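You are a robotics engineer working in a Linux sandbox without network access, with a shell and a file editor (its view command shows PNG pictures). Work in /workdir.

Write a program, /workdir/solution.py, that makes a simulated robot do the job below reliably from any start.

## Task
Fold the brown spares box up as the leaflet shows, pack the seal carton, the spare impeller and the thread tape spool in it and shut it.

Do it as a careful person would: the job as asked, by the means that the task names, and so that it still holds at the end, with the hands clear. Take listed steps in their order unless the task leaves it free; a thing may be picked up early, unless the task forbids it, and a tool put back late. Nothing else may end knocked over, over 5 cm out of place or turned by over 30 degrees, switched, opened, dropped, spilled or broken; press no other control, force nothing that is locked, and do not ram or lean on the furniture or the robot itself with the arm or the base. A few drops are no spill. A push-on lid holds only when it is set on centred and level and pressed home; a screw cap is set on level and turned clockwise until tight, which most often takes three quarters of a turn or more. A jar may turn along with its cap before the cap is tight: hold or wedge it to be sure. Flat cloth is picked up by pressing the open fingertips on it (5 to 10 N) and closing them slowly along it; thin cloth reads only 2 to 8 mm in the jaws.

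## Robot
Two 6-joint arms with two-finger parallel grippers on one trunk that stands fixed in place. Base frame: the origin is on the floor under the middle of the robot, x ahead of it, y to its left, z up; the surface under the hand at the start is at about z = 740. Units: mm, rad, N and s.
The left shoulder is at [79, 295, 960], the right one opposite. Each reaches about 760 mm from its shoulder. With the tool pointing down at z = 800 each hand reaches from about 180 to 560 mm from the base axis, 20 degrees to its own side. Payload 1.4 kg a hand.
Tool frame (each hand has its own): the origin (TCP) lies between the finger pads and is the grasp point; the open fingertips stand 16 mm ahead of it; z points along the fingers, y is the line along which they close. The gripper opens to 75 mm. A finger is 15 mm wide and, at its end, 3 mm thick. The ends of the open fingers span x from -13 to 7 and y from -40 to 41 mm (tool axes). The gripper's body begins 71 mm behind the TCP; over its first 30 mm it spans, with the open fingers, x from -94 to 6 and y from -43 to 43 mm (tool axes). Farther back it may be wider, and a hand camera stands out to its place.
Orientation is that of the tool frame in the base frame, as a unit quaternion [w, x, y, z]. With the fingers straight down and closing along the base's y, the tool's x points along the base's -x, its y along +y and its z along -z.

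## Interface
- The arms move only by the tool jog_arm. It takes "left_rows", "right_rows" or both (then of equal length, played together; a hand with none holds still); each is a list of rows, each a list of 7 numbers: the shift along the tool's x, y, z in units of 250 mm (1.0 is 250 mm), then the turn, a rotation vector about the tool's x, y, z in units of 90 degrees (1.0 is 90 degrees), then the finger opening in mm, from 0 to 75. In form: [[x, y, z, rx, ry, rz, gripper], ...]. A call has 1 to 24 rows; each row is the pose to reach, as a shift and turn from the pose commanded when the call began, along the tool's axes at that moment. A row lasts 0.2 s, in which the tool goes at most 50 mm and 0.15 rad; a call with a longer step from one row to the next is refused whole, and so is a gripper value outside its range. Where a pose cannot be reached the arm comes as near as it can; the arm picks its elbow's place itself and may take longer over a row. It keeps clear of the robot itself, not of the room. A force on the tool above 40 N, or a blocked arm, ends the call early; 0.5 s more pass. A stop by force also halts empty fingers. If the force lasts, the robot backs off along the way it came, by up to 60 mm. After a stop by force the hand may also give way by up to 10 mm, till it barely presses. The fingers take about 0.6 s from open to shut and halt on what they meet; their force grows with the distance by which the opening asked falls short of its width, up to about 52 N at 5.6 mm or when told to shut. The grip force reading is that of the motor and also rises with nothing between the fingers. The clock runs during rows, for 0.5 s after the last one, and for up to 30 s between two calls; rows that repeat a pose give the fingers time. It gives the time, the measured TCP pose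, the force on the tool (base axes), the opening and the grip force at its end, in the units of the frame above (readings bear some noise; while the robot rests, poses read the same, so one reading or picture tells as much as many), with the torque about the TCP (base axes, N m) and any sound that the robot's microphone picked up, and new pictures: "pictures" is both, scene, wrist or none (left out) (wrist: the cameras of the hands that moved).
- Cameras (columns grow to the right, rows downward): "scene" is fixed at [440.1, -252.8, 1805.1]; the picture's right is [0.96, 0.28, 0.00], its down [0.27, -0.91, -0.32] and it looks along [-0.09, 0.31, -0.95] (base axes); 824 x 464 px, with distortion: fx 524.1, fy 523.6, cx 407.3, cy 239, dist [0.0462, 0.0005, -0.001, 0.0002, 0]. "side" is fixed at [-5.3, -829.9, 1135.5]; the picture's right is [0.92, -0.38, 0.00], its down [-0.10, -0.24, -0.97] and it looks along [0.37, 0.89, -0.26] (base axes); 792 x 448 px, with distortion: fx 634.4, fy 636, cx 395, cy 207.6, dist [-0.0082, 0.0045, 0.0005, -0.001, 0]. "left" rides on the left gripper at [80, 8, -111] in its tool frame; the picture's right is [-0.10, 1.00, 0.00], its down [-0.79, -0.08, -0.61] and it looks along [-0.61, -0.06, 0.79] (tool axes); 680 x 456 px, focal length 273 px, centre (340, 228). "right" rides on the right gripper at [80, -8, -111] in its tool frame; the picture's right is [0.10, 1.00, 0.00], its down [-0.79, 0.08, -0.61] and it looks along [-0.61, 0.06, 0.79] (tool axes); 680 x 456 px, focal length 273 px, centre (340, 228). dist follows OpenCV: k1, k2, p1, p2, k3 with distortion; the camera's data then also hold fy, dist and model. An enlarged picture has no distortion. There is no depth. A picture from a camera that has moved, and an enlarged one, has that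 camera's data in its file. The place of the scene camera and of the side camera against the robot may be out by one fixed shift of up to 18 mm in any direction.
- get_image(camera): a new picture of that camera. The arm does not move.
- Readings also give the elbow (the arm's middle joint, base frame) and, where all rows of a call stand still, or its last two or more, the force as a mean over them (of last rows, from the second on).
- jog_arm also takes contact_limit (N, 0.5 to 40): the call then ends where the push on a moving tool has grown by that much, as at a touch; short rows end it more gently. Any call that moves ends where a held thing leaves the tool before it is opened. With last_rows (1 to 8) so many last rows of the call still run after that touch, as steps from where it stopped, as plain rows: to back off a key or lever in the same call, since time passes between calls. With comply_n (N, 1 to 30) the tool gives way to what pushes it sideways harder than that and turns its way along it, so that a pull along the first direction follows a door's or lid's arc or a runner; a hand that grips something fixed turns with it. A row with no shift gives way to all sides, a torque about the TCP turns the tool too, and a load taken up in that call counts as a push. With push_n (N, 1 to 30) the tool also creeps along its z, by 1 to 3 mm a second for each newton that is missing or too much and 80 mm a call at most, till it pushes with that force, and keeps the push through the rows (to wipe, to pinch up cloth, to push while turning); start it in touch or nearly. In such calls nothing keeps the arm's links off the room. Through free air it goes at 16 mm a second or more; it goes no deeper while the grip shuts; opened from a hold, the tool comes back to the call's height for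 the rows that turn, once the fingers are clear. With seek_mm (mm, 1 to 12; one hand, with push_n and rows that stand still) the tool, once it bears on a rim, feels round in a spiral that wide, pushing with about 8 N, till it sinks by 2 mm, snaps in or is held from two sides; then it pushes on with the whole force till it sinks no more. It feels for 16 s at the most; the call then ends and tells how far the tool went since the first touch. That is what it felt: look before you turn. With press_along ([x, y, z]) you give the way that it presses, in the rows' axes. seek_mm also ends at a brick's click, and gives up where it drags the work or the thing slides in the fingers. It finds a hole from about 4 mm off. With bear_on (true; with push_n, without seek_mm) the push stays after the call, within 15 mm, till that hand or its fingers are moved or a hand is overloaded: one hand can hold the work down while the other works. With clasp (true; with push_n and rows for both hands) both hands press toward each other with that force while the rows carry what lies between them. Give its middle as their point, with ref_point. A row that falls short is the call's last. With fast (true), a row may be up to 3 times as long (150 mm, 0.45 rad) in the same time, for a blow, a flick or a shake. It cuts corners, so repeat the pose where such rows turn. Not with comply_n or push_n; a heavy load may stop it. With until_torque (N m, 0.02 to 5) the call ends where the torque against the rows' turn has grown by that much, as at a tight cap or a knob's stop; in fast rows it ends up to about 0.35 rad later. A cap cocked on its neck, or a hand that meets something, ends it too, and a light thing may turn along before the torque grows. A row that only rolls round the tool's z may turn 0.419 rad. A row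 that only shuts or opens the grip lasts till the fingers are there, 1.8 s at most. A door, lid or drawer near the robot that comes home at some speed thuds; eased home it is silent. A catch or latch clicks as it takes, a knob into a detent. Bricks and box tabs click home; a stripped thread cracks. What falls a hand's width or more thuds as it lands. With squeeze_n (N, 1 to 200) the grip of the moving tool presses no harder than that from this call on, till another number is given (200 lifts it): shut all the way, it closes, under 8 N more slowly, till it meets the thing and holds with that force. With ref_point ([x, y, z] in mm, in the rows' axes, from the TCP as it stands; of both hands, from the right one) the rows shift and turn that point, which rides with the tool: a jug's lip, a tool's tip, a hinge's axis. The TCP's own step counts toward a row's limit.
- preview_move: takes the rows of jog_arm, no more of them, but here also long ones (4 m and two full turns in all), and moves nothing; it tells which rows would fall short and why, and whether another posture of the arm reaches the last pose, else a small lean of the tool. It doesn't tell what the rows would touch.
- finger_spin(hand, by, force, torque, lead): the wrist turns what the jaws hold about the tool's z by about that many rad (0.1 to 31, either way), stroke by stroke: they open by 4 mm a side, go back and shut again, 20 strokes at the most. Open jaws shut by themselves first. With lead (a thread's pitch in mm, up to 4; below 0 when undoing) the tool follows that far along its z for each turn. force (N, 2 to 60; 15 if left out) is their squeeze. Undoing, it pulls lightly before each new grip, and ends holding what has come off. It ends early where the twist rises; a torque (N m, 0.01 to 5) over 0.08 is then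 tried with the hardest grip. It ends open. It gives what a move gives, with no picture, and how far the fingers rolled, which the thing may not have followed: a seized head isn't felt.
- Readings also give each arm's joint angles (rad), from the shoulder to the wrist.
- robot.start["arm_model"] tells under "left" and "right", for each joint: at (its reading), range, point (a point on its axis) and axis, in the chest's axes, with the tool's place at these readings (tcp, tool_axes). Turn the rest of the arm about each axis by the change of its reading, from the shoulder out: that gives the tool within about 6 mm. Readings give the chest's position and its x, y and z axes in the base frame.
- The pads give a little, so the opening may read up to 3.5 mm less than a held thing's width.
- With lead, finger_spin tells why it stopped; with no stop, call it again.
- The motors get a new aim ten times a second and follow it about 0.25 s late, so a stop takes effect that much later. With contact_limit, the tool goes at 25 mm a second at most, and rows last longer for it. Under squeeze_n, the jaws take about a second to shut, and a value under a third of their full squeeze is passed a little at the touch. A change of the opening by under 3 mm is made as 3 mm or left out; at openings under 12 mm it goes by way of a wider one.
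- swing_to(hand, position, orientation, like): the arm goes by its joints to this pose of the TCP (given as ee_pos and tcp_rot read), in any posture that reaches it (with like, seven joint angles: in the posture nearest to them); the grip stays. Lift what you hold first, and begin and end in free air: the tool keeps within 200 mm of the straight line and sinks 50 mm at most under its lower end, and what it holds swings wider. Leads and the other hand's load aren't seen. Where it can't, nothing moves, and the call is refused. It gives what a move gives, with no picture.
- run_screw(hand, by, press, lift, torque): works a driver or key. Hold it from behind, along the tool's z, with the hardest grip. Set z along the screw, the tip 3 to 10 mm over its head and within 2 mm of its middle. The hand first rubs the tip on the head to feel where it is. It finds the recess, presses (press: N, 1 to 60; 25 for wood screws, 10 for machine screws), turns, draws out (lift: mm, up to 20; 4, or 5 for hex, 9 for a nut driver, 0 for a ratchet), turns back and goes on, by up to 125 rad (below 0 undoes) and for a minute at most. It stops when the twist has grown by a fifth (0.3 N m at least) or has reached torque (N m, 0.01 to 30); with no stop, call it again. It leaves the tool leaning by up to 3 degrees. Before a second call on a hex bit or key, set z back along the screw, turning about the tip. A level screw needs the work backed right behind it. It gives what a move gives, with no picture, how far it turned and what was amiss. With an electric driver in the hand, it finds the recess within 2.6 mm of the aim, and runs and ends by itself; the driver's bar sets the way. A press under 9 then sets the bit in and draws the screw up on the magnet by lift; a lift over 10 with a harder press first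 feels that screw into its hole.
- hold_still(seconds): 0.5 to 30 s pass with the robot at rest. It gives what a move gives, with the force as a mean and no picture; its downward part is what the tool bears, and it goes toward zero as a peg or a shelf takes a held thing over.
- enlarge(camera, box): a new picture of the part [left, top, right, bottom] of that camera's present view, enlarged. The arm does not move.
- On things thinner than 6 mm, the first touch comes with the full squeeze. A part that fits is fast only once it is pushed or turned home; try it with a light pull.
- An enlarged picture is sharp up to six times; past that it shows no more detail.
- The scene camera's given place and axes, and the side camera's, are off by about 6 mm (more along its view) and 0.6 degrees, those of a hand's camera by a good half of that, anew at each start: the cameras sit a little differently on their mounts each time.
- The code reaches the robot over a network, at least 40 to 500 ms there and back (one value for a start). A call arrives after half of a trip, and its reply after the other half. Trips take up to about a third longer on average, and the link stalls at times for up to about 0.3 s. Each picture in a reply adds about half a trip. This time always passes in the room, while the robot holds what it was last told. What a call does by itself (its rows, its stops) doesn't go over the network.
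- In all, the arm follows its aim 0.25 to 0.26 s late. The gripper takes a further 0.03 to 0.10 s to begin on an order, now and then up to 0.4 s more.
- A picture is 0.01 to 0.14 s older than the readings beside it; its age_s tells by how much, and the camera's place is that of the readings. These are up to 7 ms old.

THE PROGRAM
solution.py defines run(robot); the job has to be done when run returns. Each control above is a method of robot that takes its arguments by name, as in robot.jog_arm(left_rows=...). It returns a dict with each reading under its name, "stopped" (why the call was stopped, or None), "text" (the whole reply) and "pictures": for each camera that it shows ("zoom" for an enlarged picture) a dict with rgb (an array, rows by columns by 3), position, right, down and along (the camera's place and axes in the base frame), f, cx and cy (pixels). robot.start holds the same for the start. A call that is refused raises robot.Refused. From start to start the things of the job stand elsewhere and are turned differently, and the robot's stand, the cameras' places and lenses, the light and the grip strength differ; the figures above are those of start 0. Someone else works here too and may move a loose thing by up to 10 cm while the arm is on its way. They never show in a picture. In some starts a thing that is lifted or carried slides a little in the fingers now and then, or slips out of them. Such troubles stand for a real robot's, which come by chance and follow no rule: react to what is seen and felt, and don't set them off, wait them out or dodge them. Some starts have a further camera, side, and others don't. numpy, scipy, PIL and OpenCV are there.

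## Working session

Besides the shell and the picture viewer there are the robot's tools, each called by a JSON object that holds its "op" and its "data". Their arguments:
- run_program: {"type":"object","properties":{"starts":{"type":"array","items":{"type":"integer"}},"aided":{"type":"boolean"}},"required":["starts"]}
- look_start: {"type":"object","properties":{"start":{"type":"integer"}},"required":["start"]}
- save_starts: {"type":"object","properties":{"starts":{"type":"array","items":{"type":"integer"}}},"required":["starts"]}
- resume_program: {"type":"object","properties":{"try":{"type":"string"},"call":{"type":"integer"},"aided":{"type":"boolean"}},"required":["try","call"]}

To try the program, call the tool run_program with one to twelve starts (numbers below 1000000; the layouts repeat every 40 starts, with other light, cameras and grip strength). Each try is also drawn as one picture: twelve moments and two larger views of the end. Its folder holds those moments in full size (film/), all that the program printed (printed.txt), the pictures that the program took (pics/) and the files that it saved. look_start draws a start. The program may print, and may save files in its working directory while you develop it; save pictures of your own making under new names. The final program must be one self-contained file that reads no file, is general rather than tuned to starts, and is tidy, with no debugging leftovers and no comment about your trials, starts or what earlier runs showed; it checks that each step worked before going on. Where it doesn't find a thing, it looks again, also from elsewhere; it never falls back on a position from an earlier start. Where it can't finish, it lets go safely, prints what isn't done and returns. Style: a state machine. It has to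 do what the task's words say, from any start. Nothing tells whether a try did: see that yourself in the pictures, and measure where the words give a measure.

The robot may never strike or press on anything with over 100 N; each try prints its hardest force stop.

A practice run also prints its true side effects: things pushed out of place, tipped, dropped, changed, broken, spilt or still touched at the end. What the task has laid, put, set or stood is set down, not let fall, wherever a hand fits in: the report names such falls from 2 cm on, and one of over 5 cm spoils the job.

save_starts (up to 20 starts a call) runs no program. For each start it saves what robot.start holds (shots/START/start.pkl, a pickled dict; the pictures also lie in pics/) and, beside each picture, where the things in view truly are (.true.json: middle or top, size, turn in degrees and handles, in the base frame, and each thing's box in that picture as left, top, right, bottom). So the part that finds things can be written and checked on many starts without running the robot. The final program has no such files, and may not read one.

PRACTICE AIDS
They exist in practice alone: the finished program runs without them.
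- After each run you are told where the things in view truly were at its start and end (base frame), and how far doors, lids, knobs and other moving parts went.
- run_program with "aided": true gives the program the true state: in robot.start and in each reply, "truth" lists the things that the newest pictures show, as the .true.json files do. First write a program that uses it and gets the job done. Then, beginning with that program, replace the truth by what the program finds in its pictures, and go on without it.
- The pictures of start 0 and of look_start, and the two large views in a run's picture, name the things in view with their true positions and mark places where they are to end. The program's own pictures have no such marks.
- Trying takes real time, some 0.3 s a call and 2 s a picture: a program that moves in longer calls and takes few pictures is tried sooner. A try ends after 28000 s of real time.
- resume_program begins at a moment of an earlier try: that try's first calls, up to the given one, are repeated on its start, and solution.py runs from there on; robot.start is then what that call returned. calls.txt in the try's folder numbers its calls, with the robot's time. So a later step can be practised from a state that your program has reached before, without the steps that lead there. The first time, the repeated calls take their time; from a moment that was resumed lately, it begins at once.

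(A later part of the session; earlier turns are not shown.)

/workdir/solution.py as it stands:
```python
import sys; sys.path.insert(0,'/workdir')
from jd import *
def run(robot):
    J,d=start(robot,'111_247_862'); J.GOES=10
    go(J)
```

{"op": "resume_program", "data": {"try": "111_start247", "call": 862, "aided": true}}

```text
start 247: the program ran to its end; ended at 2127 s after 93 calls; force stops 0; side effects: none; picture: runs/112_start247/film.png
truly, at the start (base frame, mm): brown spares box middle [479.0, 142.0, 741.0], turned -1.0 degrees; seal carton middle [356.0, -176.0, 752.0], turned -174.0 degrees; brown spares box inside top [479.0, 144.0, 743.0], turned -1.0 degrees; spare impeller middle [417.0, -258.0, 751.0], turned 35.0 degrees; thread tape spool middle [559.0, -146.0, 749.0], turned 149.0 degrees; brown spares box left side middle [365.0, 143.0, 741.0], turned to -0.0 degrees (shut 90.0, open 0.0); brown spares box left front ear middle [364.0, 51.0, 741.0], turned to -0.0 degrees (shut 90.0, open 0.0); brown spares box left back ear middle [366.0, 236.0, 741.0], turned to 0.0 degrees (shut 90.0, open 0.0); brown spares box front wall middle [478.0, 48.0, 741.0], turned to -0.0 degrees (shut 90.0, open 0.0); brown spares box wall top middle [478.0, 17.0, 741.0], turned to -0.0 degrees (shut 90.0, open 0.0); brown spares box inner wall middle [478.0, -13.0, 741.0], turned to -0.0 degrees (shut 90.0, open 0.0); brown spares box back wall middle [480.0, 236.0, 741.0], turned to -0.0 degrees (shut 90.0, open 0.0); brown spares box left lid wing middle [379.0, 329.0, 741.0], turned to 0.0 degrees (shut 90.0, open 0.0); brown spares box lid middle [481.0, 325.0, 741.0], turned to -0.0 degrees (shut 90.0, open 0.0); brown spares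 box right side middle [593.0, 141.0, 741.0], turned to -0.0 degrees (shut 90.0, open 0.0); brown spares box right front ear middle [592.0, 49.0, 741.0], turned to -0.0 degrees (shut 90.0, open 0.0)
truly, at the end (base frame, mm): brown spares box middle [409.0, 26.0, 741.0], turned -163.0 degrees; seal carton middle [456.0, 52.0, 755.0], turned -72.0 degrees; brown spares box inside top [409.0, 24.0, 743.0], turned -163.0 degrees; spare impeller middle [422.0, 1.0, 754.0], turned -127.0 degrees; thread tape spool middle [365.0, 23.0, 752.0], turned -117.0 degrees; brown spares box wall top middle [390.0, 86.0, 797.0], turned to 79.7 degrees (shut 90.0, open 0.0); brown spares box front wall middle [389.0, 89.0, 769.0], turned to 89.6 degrees (shut 90.0, open 0.0); brown spares box inner wall middle [391.0, 83.0, 771.0], turned to 99.4 degrees (shut 90.0, open 0.0)
truly, parts that move: brown spares box left side turns from 90 (shut) to 0 (open) degrees: -0 at the start, -0 to 146 on the way, 89.7 at the end; brown spares box left front ear turns from 90 (shut) to 0 (open) degrees: -0 at the start, -22.4 to 148 on the way, 89.6 at the end; brown spares box left back ear turns from 90 (shut) to 0 (open) degrees: 0 at the start, -22.7 to 147.9 on the way, 90 at the end; brown spares box front wall turns from 90 (shut) to 0 (open) degrees: -0 at the start, -1.1 to 90.4 on the way, 89.6 at the end; brown spares box wall top turns from 90 (shut) to 0 (open) degrees: -0 at the start, -1.3 to 97.1 on the way, 79.7 at the end; brown spares box inner wall turns from 90 (shut) to 0 (open) degrees: -0 at the start, -0 to 109.6 on the way, 99.4 at the end; brown spares box back wall turns from 90 (shut) to 0 (open) degrees: -0 at the start, -1.5 to 90.5 on the way, 87.8 at the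 end; brown spares box left lid wing turns from 90 (shut) to 0 (open) degrees: 0 at the start, 0 to 148.7 on the way, 88.4 at the end
The box is folded, packed and shut.
```

```bash
cd /workdir && ls && cat build.py && wc -l core.py sv.py job.py
```

```text
__pycache__
a.log
b.log
bel.py
boxm.py
build.py
cal1.py
cal2.py
cal3.py
cand_100.py
cand_103.py
core.py
core_12.py
core_13.py
core_14.py
core_15.py
core_16.py
core_17.py
core_18.py
core_19.py
core_20.py
core_21.py
core_v1.py
core_v2.py
crop.py
d1.txt
d2.txt
d3.txt
dev.py
dry.py
dry20.txt
dry_out.txt
e1.py
e19.py
e2.py
e20.py
e21.py
e22.py
e23.py
e24.py
e25.py
e26.py
e27.py
e28.py
e29.py
e3.py
e30.py
e31.py
e4.py
ed.py
ends.py
exp_ears.py
exp_pinch.py
fallback_095.py
final.py
final_old.py
fold.py
fr.py
geo.py
gp.py
jd.py
job.py
job_12.py
job_13.py
job_14.py
job_15.py
job_16.py
job_17.py
job_18.py
job_19.py
job_20.py
job_21.py
job_22.py
job_v1.py
job_v2.py
job_v3.py
kin.py
last.py
leaf.py
lib0.py
lib1.py
lib2.py
lint.py
m.png
m1.png
mm.py
mont.py
p1.py
p2.py
p3.py
p4.py
p5.py
p6.py
p7.py
p8.py
p9.py
pc.py
pics
pk.py
pst.py
pst2.py
reach.py
rect.py
relook.py
runs
scan.py
scan2.py
scan3.py
shots
solution.py
start0
state
stub.py
summ.py
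sv.py
sv_15.py
sv_16.py
sv_17.py
sv_18.py
sv_19.py
sv_20.py
sv_21.py
sv_v2.py
sv_v3.py
t1.py
t10.py
t11.py
t12.py
t13.py
t14.py
t15.py
t16.py
t17.py
t18.py
t19.py
t2.py
t20.py
t208.py
t21.py
t22.py
t23.py
t23b.py
t3.py
t4.py
t5.py
t6.py
t7.py
t8.py
t9.py
t_b.py
t_b2.py
t_cal.py
t_cart.py
t_clr.py
t_ekf.py
t_fold.py
t_fold2.py
t_fold3.py
t_fold4.py
t_fold5.py
t_fold6.py
t_g.py
t_hold.py
t_look.py
t_low.py
t_m.py
t_m2.py
t_meet.py
t_meet2.py
t_meet3.py
t_meet4.py
t_parts.py
t_pick.py
t_r.py
t_s.py
t_slip.py
t_x.py
tips.py
top.py
top2.py
vis.py
wrap.py
"""python build.py -> final.py (one file); python build.py s also copies it to solution.py"""
import re,sys,ast,shutil
HEAD='''"""Folds the spares box, packs the three parts in it and shuts it.

The arms are soft and their readings are off, so a Kalman filter keeps track of the joints' offsets, the cameras'
mounts, the box's place and its creases from the card's outline in the pictures. For each step a planner picks a
hand, a grasp and a place for the box. A state machine takes the leaflet's steps one by one and checks each of them.
The wings and the flap are creased while the lid still lies flat; they go in when it is shut.
"""
import re
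from collections import Counter
from contextlib import suppress
from enum import Enum
from itertools import compress, islice, product

import cv2
import numpy as np
from scipy.ndimage import distance_transform_edt, map_coordinates
from scipy.sparse import csr_matrix
from scipy.sparse.csgraph import dijkstra
from scipy.spatial import cKDTree
from scipy.spatial.transform import Rotation
'''
def body(fn):
    L=open(fn).read().split('\n'); i=max(k for k,l in enumerate(L) if l.startswith(('import ','from ')))
    return '\n'.join(L[i+1:]).strip('\n')
s=HEAD+'\n'+'\n\n\n'.join(body(f) for f in('core.py','sv.py','job.py'))+'\n'
s=s.replace("    def note(self, *args, **options):\n        pass\n\n","")
s='\n'.join(l for l in s.split('\n') if not re.match(r'\s*(self\.note\(|self\.label \+?= |view\.fit = )',l) and not l.endswith('# dev'))
assert 'note(' not in s.replace('note_failure(','') and '.label' not in s
from wrap import wrap; s=wrap(s); open('final.py','w').write(s); print(len(s.split('\n')),'lines')
if 's' in sys.argv: shutil.copy('final.py','solution.py')
   905 core.py
   340 sv.py
  1582 job.py
  2827 total
```

```bash
cd /workdir && ls runs/112_start247 && tail -60 runs/112_start247/log.txt
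```

```text
calls.txt
film
film.png
log.txt
pics
printed.txt
s862.pkl
s885.pkl
s888.pkl
s953.pkl
solution.py
== PACK call 862 t=1942 box (400,104,162)
plan left ('reseat', 'seal carton', 0, 24, array([-60.1,  -8.6]), array([-49. ,  -8.6]), 8) None
  lower 45 [-0.1 -1.2  0.4]
  lower 28 [ 0.  -1.2 -0.1]
  lower 5 [ 0.9 -1.2 -0.4]
  settle [-0.2  1.9  0.2] -> [-0.2  1.9  0.2] 0 calls; trim [0. 0. 0. 0. 0. 0.]
 put seal carton [-49.   -8.6   0. ] true [469.0, 106.0, 755.0] yaw -109.0 tilt 0 inbox [-63.7 -22.9  15. ] {} [416, 114] 161.0 [-51.6 -10.4   9.6] F[0.2 0.3 3.7] g54.6/17.1
 packed seal carton [-54.5 -13.    0. ] true [470.0, 106.0, 755.0] yaw -109.0 tilt 0 inbox [-64.7 -23.2  15. ] {} [417, 115] 161.0
== PACK call 885 t=1987 box (401,106,160)
== SHUT call 888 t=1993 box (402,106,160)
slide left ('R', -1, 0) [400.  20.] 200.26
 seen {} {} [411, 30] -160.0
plan right ('shut', 1, 25, 25) ('wall', 0, 1, -15)
 lid [ 88.   0. -35.  75.] [ 0.5 -1.7  0.2] {'B': 85.6, 'LB': 89.3, 'I': 100.7, 'lid': 4.4} [412, 27] -160.0 [ 25.5  42.1 172.2] F[ 0.5  0.3 -0.5] g74.7/0.3 hold 6.6
 lid [ 90.  12. -40.  75.] [ 0.5 -0.3  1.2] {'B': 90.4, 'lid': 10.3} [412, 27] -160.0 [ 25.5  21.4 174. ] F[-1.6  0.7  1.2] g75.0/1.0 hold 6.4
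 lid [ 90.  12. -40.  56.] [ 0.5 -0.4  1.3] {} [412, 27] -160.0 [ 25.5  28.6 168. ] F[0.2 1.5 1.2] g55.8/0.2 hold 6.5
 lid [ 90.  12. -31.  46.] [-0.3 -4.1  1.5] {'lid': 13.4, 'flap': 86.9} [412, 27] -160.0 [ 24.7  26.3 162.4] F[1.5 1.1 1.9] g46.2/0.4 hold 6.8
 lid [ 90.  12. -21.  34.] [ -0.4 -11.8   4.1] {'lid': 17.7, 'flap': 101.5} [412, 27] -160.0 [ 24.6  22.1 159.4] F[2.  0.1 2.4] g33.8/0.4 hold 7.1
 lid [ 90.   13.  -19.   28.7] [ -0.1 -11.8   3.9] {'flap': 112.3} [412, 27] -160.0 [ 24.9  22.8 157.4] F[0.8 1.1 2.6] g29.1/1.2 hold 7.4
 lid [90.  44.  12.  28.7] [ -0.5 -12.1  -2.8] {'RB': 90.0, 'I': 99.6, 'lid': 50.2, 'flap': 111.0} [412, 26] -160.0 [ 24.5 -22.9 120.4] F[1.3 0.4 1.2] g29.1/1.6
 lid [89.  74.  40.  28.7] [ 3.1 -1.6 -8.7] {'B': 87.0, 'lid': 83.4, 'flap': 108.2} [413, 19] -159.0 [ 28.1 -34.2  69. ] F[3.3 3.  1.1] g28.5/2.1
 lid [90. 74. 25. 44.] [ 2.3  5.2 -4.1] {'lid': 80.0, 'flap': 94.6} [411, 22] -161.0 [ 27.3 -37.2  72.3] F[-2.2 -1.9  0.8] g44.3/0.5
 lid [90. 76.  5. 58.] [ 1.8  4.  -3.3] {} [409, 26] -163.0 [ 26.8 -47.4  77. ] F[-0.5 -1.2  0.3] g58.6/0.0
 lid [90. 93.  0. 60.] [1.1 3.  0.8] {'B': 90.0, 'RB': 91.2, 'lid': 93.0, 'flap': 87.1} [409, 26] -163.0 [ 26.1 -52.3  56.6] F[-0.3 -1.4  5. ] g58.6/0.3
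 pressed {'B': 88.9, 'RB': 89.6, 'lid': 94.2, 'flap': 85.8} [409, 26] -163.0 [ 25.8 -52.5  56.5] F[-0.3 -1.1 11.1] g58.6/0.0
 seen {'B': '88+-1.3', 'lid': '95+-2.4', 'flap': '86+-3.0'} {'B': 87.8} [409, 26] -163.0
== SHUT call 953 t=2116 box (393,18,197)
The box is folded, packed and shut.
```

```bash
cd /workdir
cp stub.py solution.py; cat stub.py; cat jd.py; nproc
```

```text
import sys; sys.path.insert(0,'/workdir')
from jd import *
def run(robot):
    J,d=start(robot); J.GOES=10
    go(J)
import sys; sys.path.insert(0,'/workdir')
from dev import *
import job,time
from job import *
def hook(J,d):
    def note(*a,hand=None,truth=False):
        if a==('SAVE',):
            if DUMP[0]: d.save(); print('SAVE',J.rig.robot.n)
            return
        t=' '.join(str(round(x,2) if isinstance(x,float) else x) for x in a)
        d.say(t,hand) if truth and d.aided else print(t)
    Folder.note=Carrier.note=staticmethod(note)
def start(robot,name=None,aided=True,dump=True):
    """name: pickle file of a saved Job"""
    DUMP[0]=dump and type(robot).__name__!='Fake'
    if name is None: J=Job(Count(robot)); extra=None
    else:
        J,n,extra=pickle.load(open(name if '/' in name else glob.glob(f'/workdir/runs/{name[:3]}_start{name.split("_")[1]}/s{name.split("_")[2]}.pkl')[0],'rb')); J.rig.robot=Count(robot,n)
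        B=J.belief
        if len(B.x)==59: B.x=np.insert(B.x,45,0); B.P=np.insert(np.insert(B.P,45,0,0),45,0,1); B.P[45,45]=.01
        if type(robot).__name__=='Fake':
            for h,a in J.rig.arms.items(): robot.cmd[h]=a.command; robot.q[h]=a.q; robot.g[h]=a.gap
    for k in('chosen','failed','barred'): J.folder.planner.__dict__.setdefault(k,[])
    J.folder.__dict__.setdefault('reseated',Counter()); J.folder.__dict__.setdefault('lid_went_down',False)
    d=Dev(J.rig,aided and 'truth' in robot.start); hook(J,d)
    if extra: d.ang={**extra[0],**d.ang}; d.th={**extra[1],**d.th}; d.said=extra[2]
    def save():
        r=J.rig; rob=r.robot; r.robot=None; r.reply={k:v for k,v in r.reply.items() if k!='pictures'}; p=J.folder.planner; keep=p.field,p.things; p.field=p.things=p.grid=None
        pickle.dump((J,rob.n,(d.ang,d.th,d.said)),open(f's{rob.n}.pkl','wb')); r.robot=rob; p.field,p.things=keep
    for st in State:
        def wrap(fn,st=st):
            def g(self):
                b=self.belief.x[Belief.BOX]; print(f'== {st.name} call {self.rig.robot.n} t={self.rig.reply["time"]:.0f} box ({b[0]:.0f},{b[1]:.0f},{deg(b[2]):.0f})')
                if DUMP[0]: self.goes[st]-=1; save(); self.goes[st]+=1
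                if STOP[0] and STOP[0](self): raise Halt
                try: return fn(self)
                except (ArithmeticError,LookupError,ValueError,cv2.error):
                    import traceback; print('CRASH',traceback.format_exc()); raise
            g.orig=fn; return g
        k=st.name.lower()
        if hasattr(Job,k): fn=getattr(Job,k); setattr(Job,k,wrap(getattr(fn,'orig',fn)))
    d.save=save
    return J,d
STOP=[None]
class Halt(Exception): pass
def go(J):
    if type(J.rig.robot.robot).__name__=='Fake':
        try: J.run()
        except Halt: print('halted')
        return
    import contextlib,traceback
    with open('log.txt','w',buffering=1) as f,contextlib.redirect_stdout(f):
        try: J.run()
        except Halt: print('halted')
        except Exception: print('CRASH',traceback.format_exc())
    L=open('log.txt').read().split('\n')
    print('\n'.join(l[:110] for l in L if l.startswith(('While','Not done','The box is','CRASH')))[-700:])
2
```

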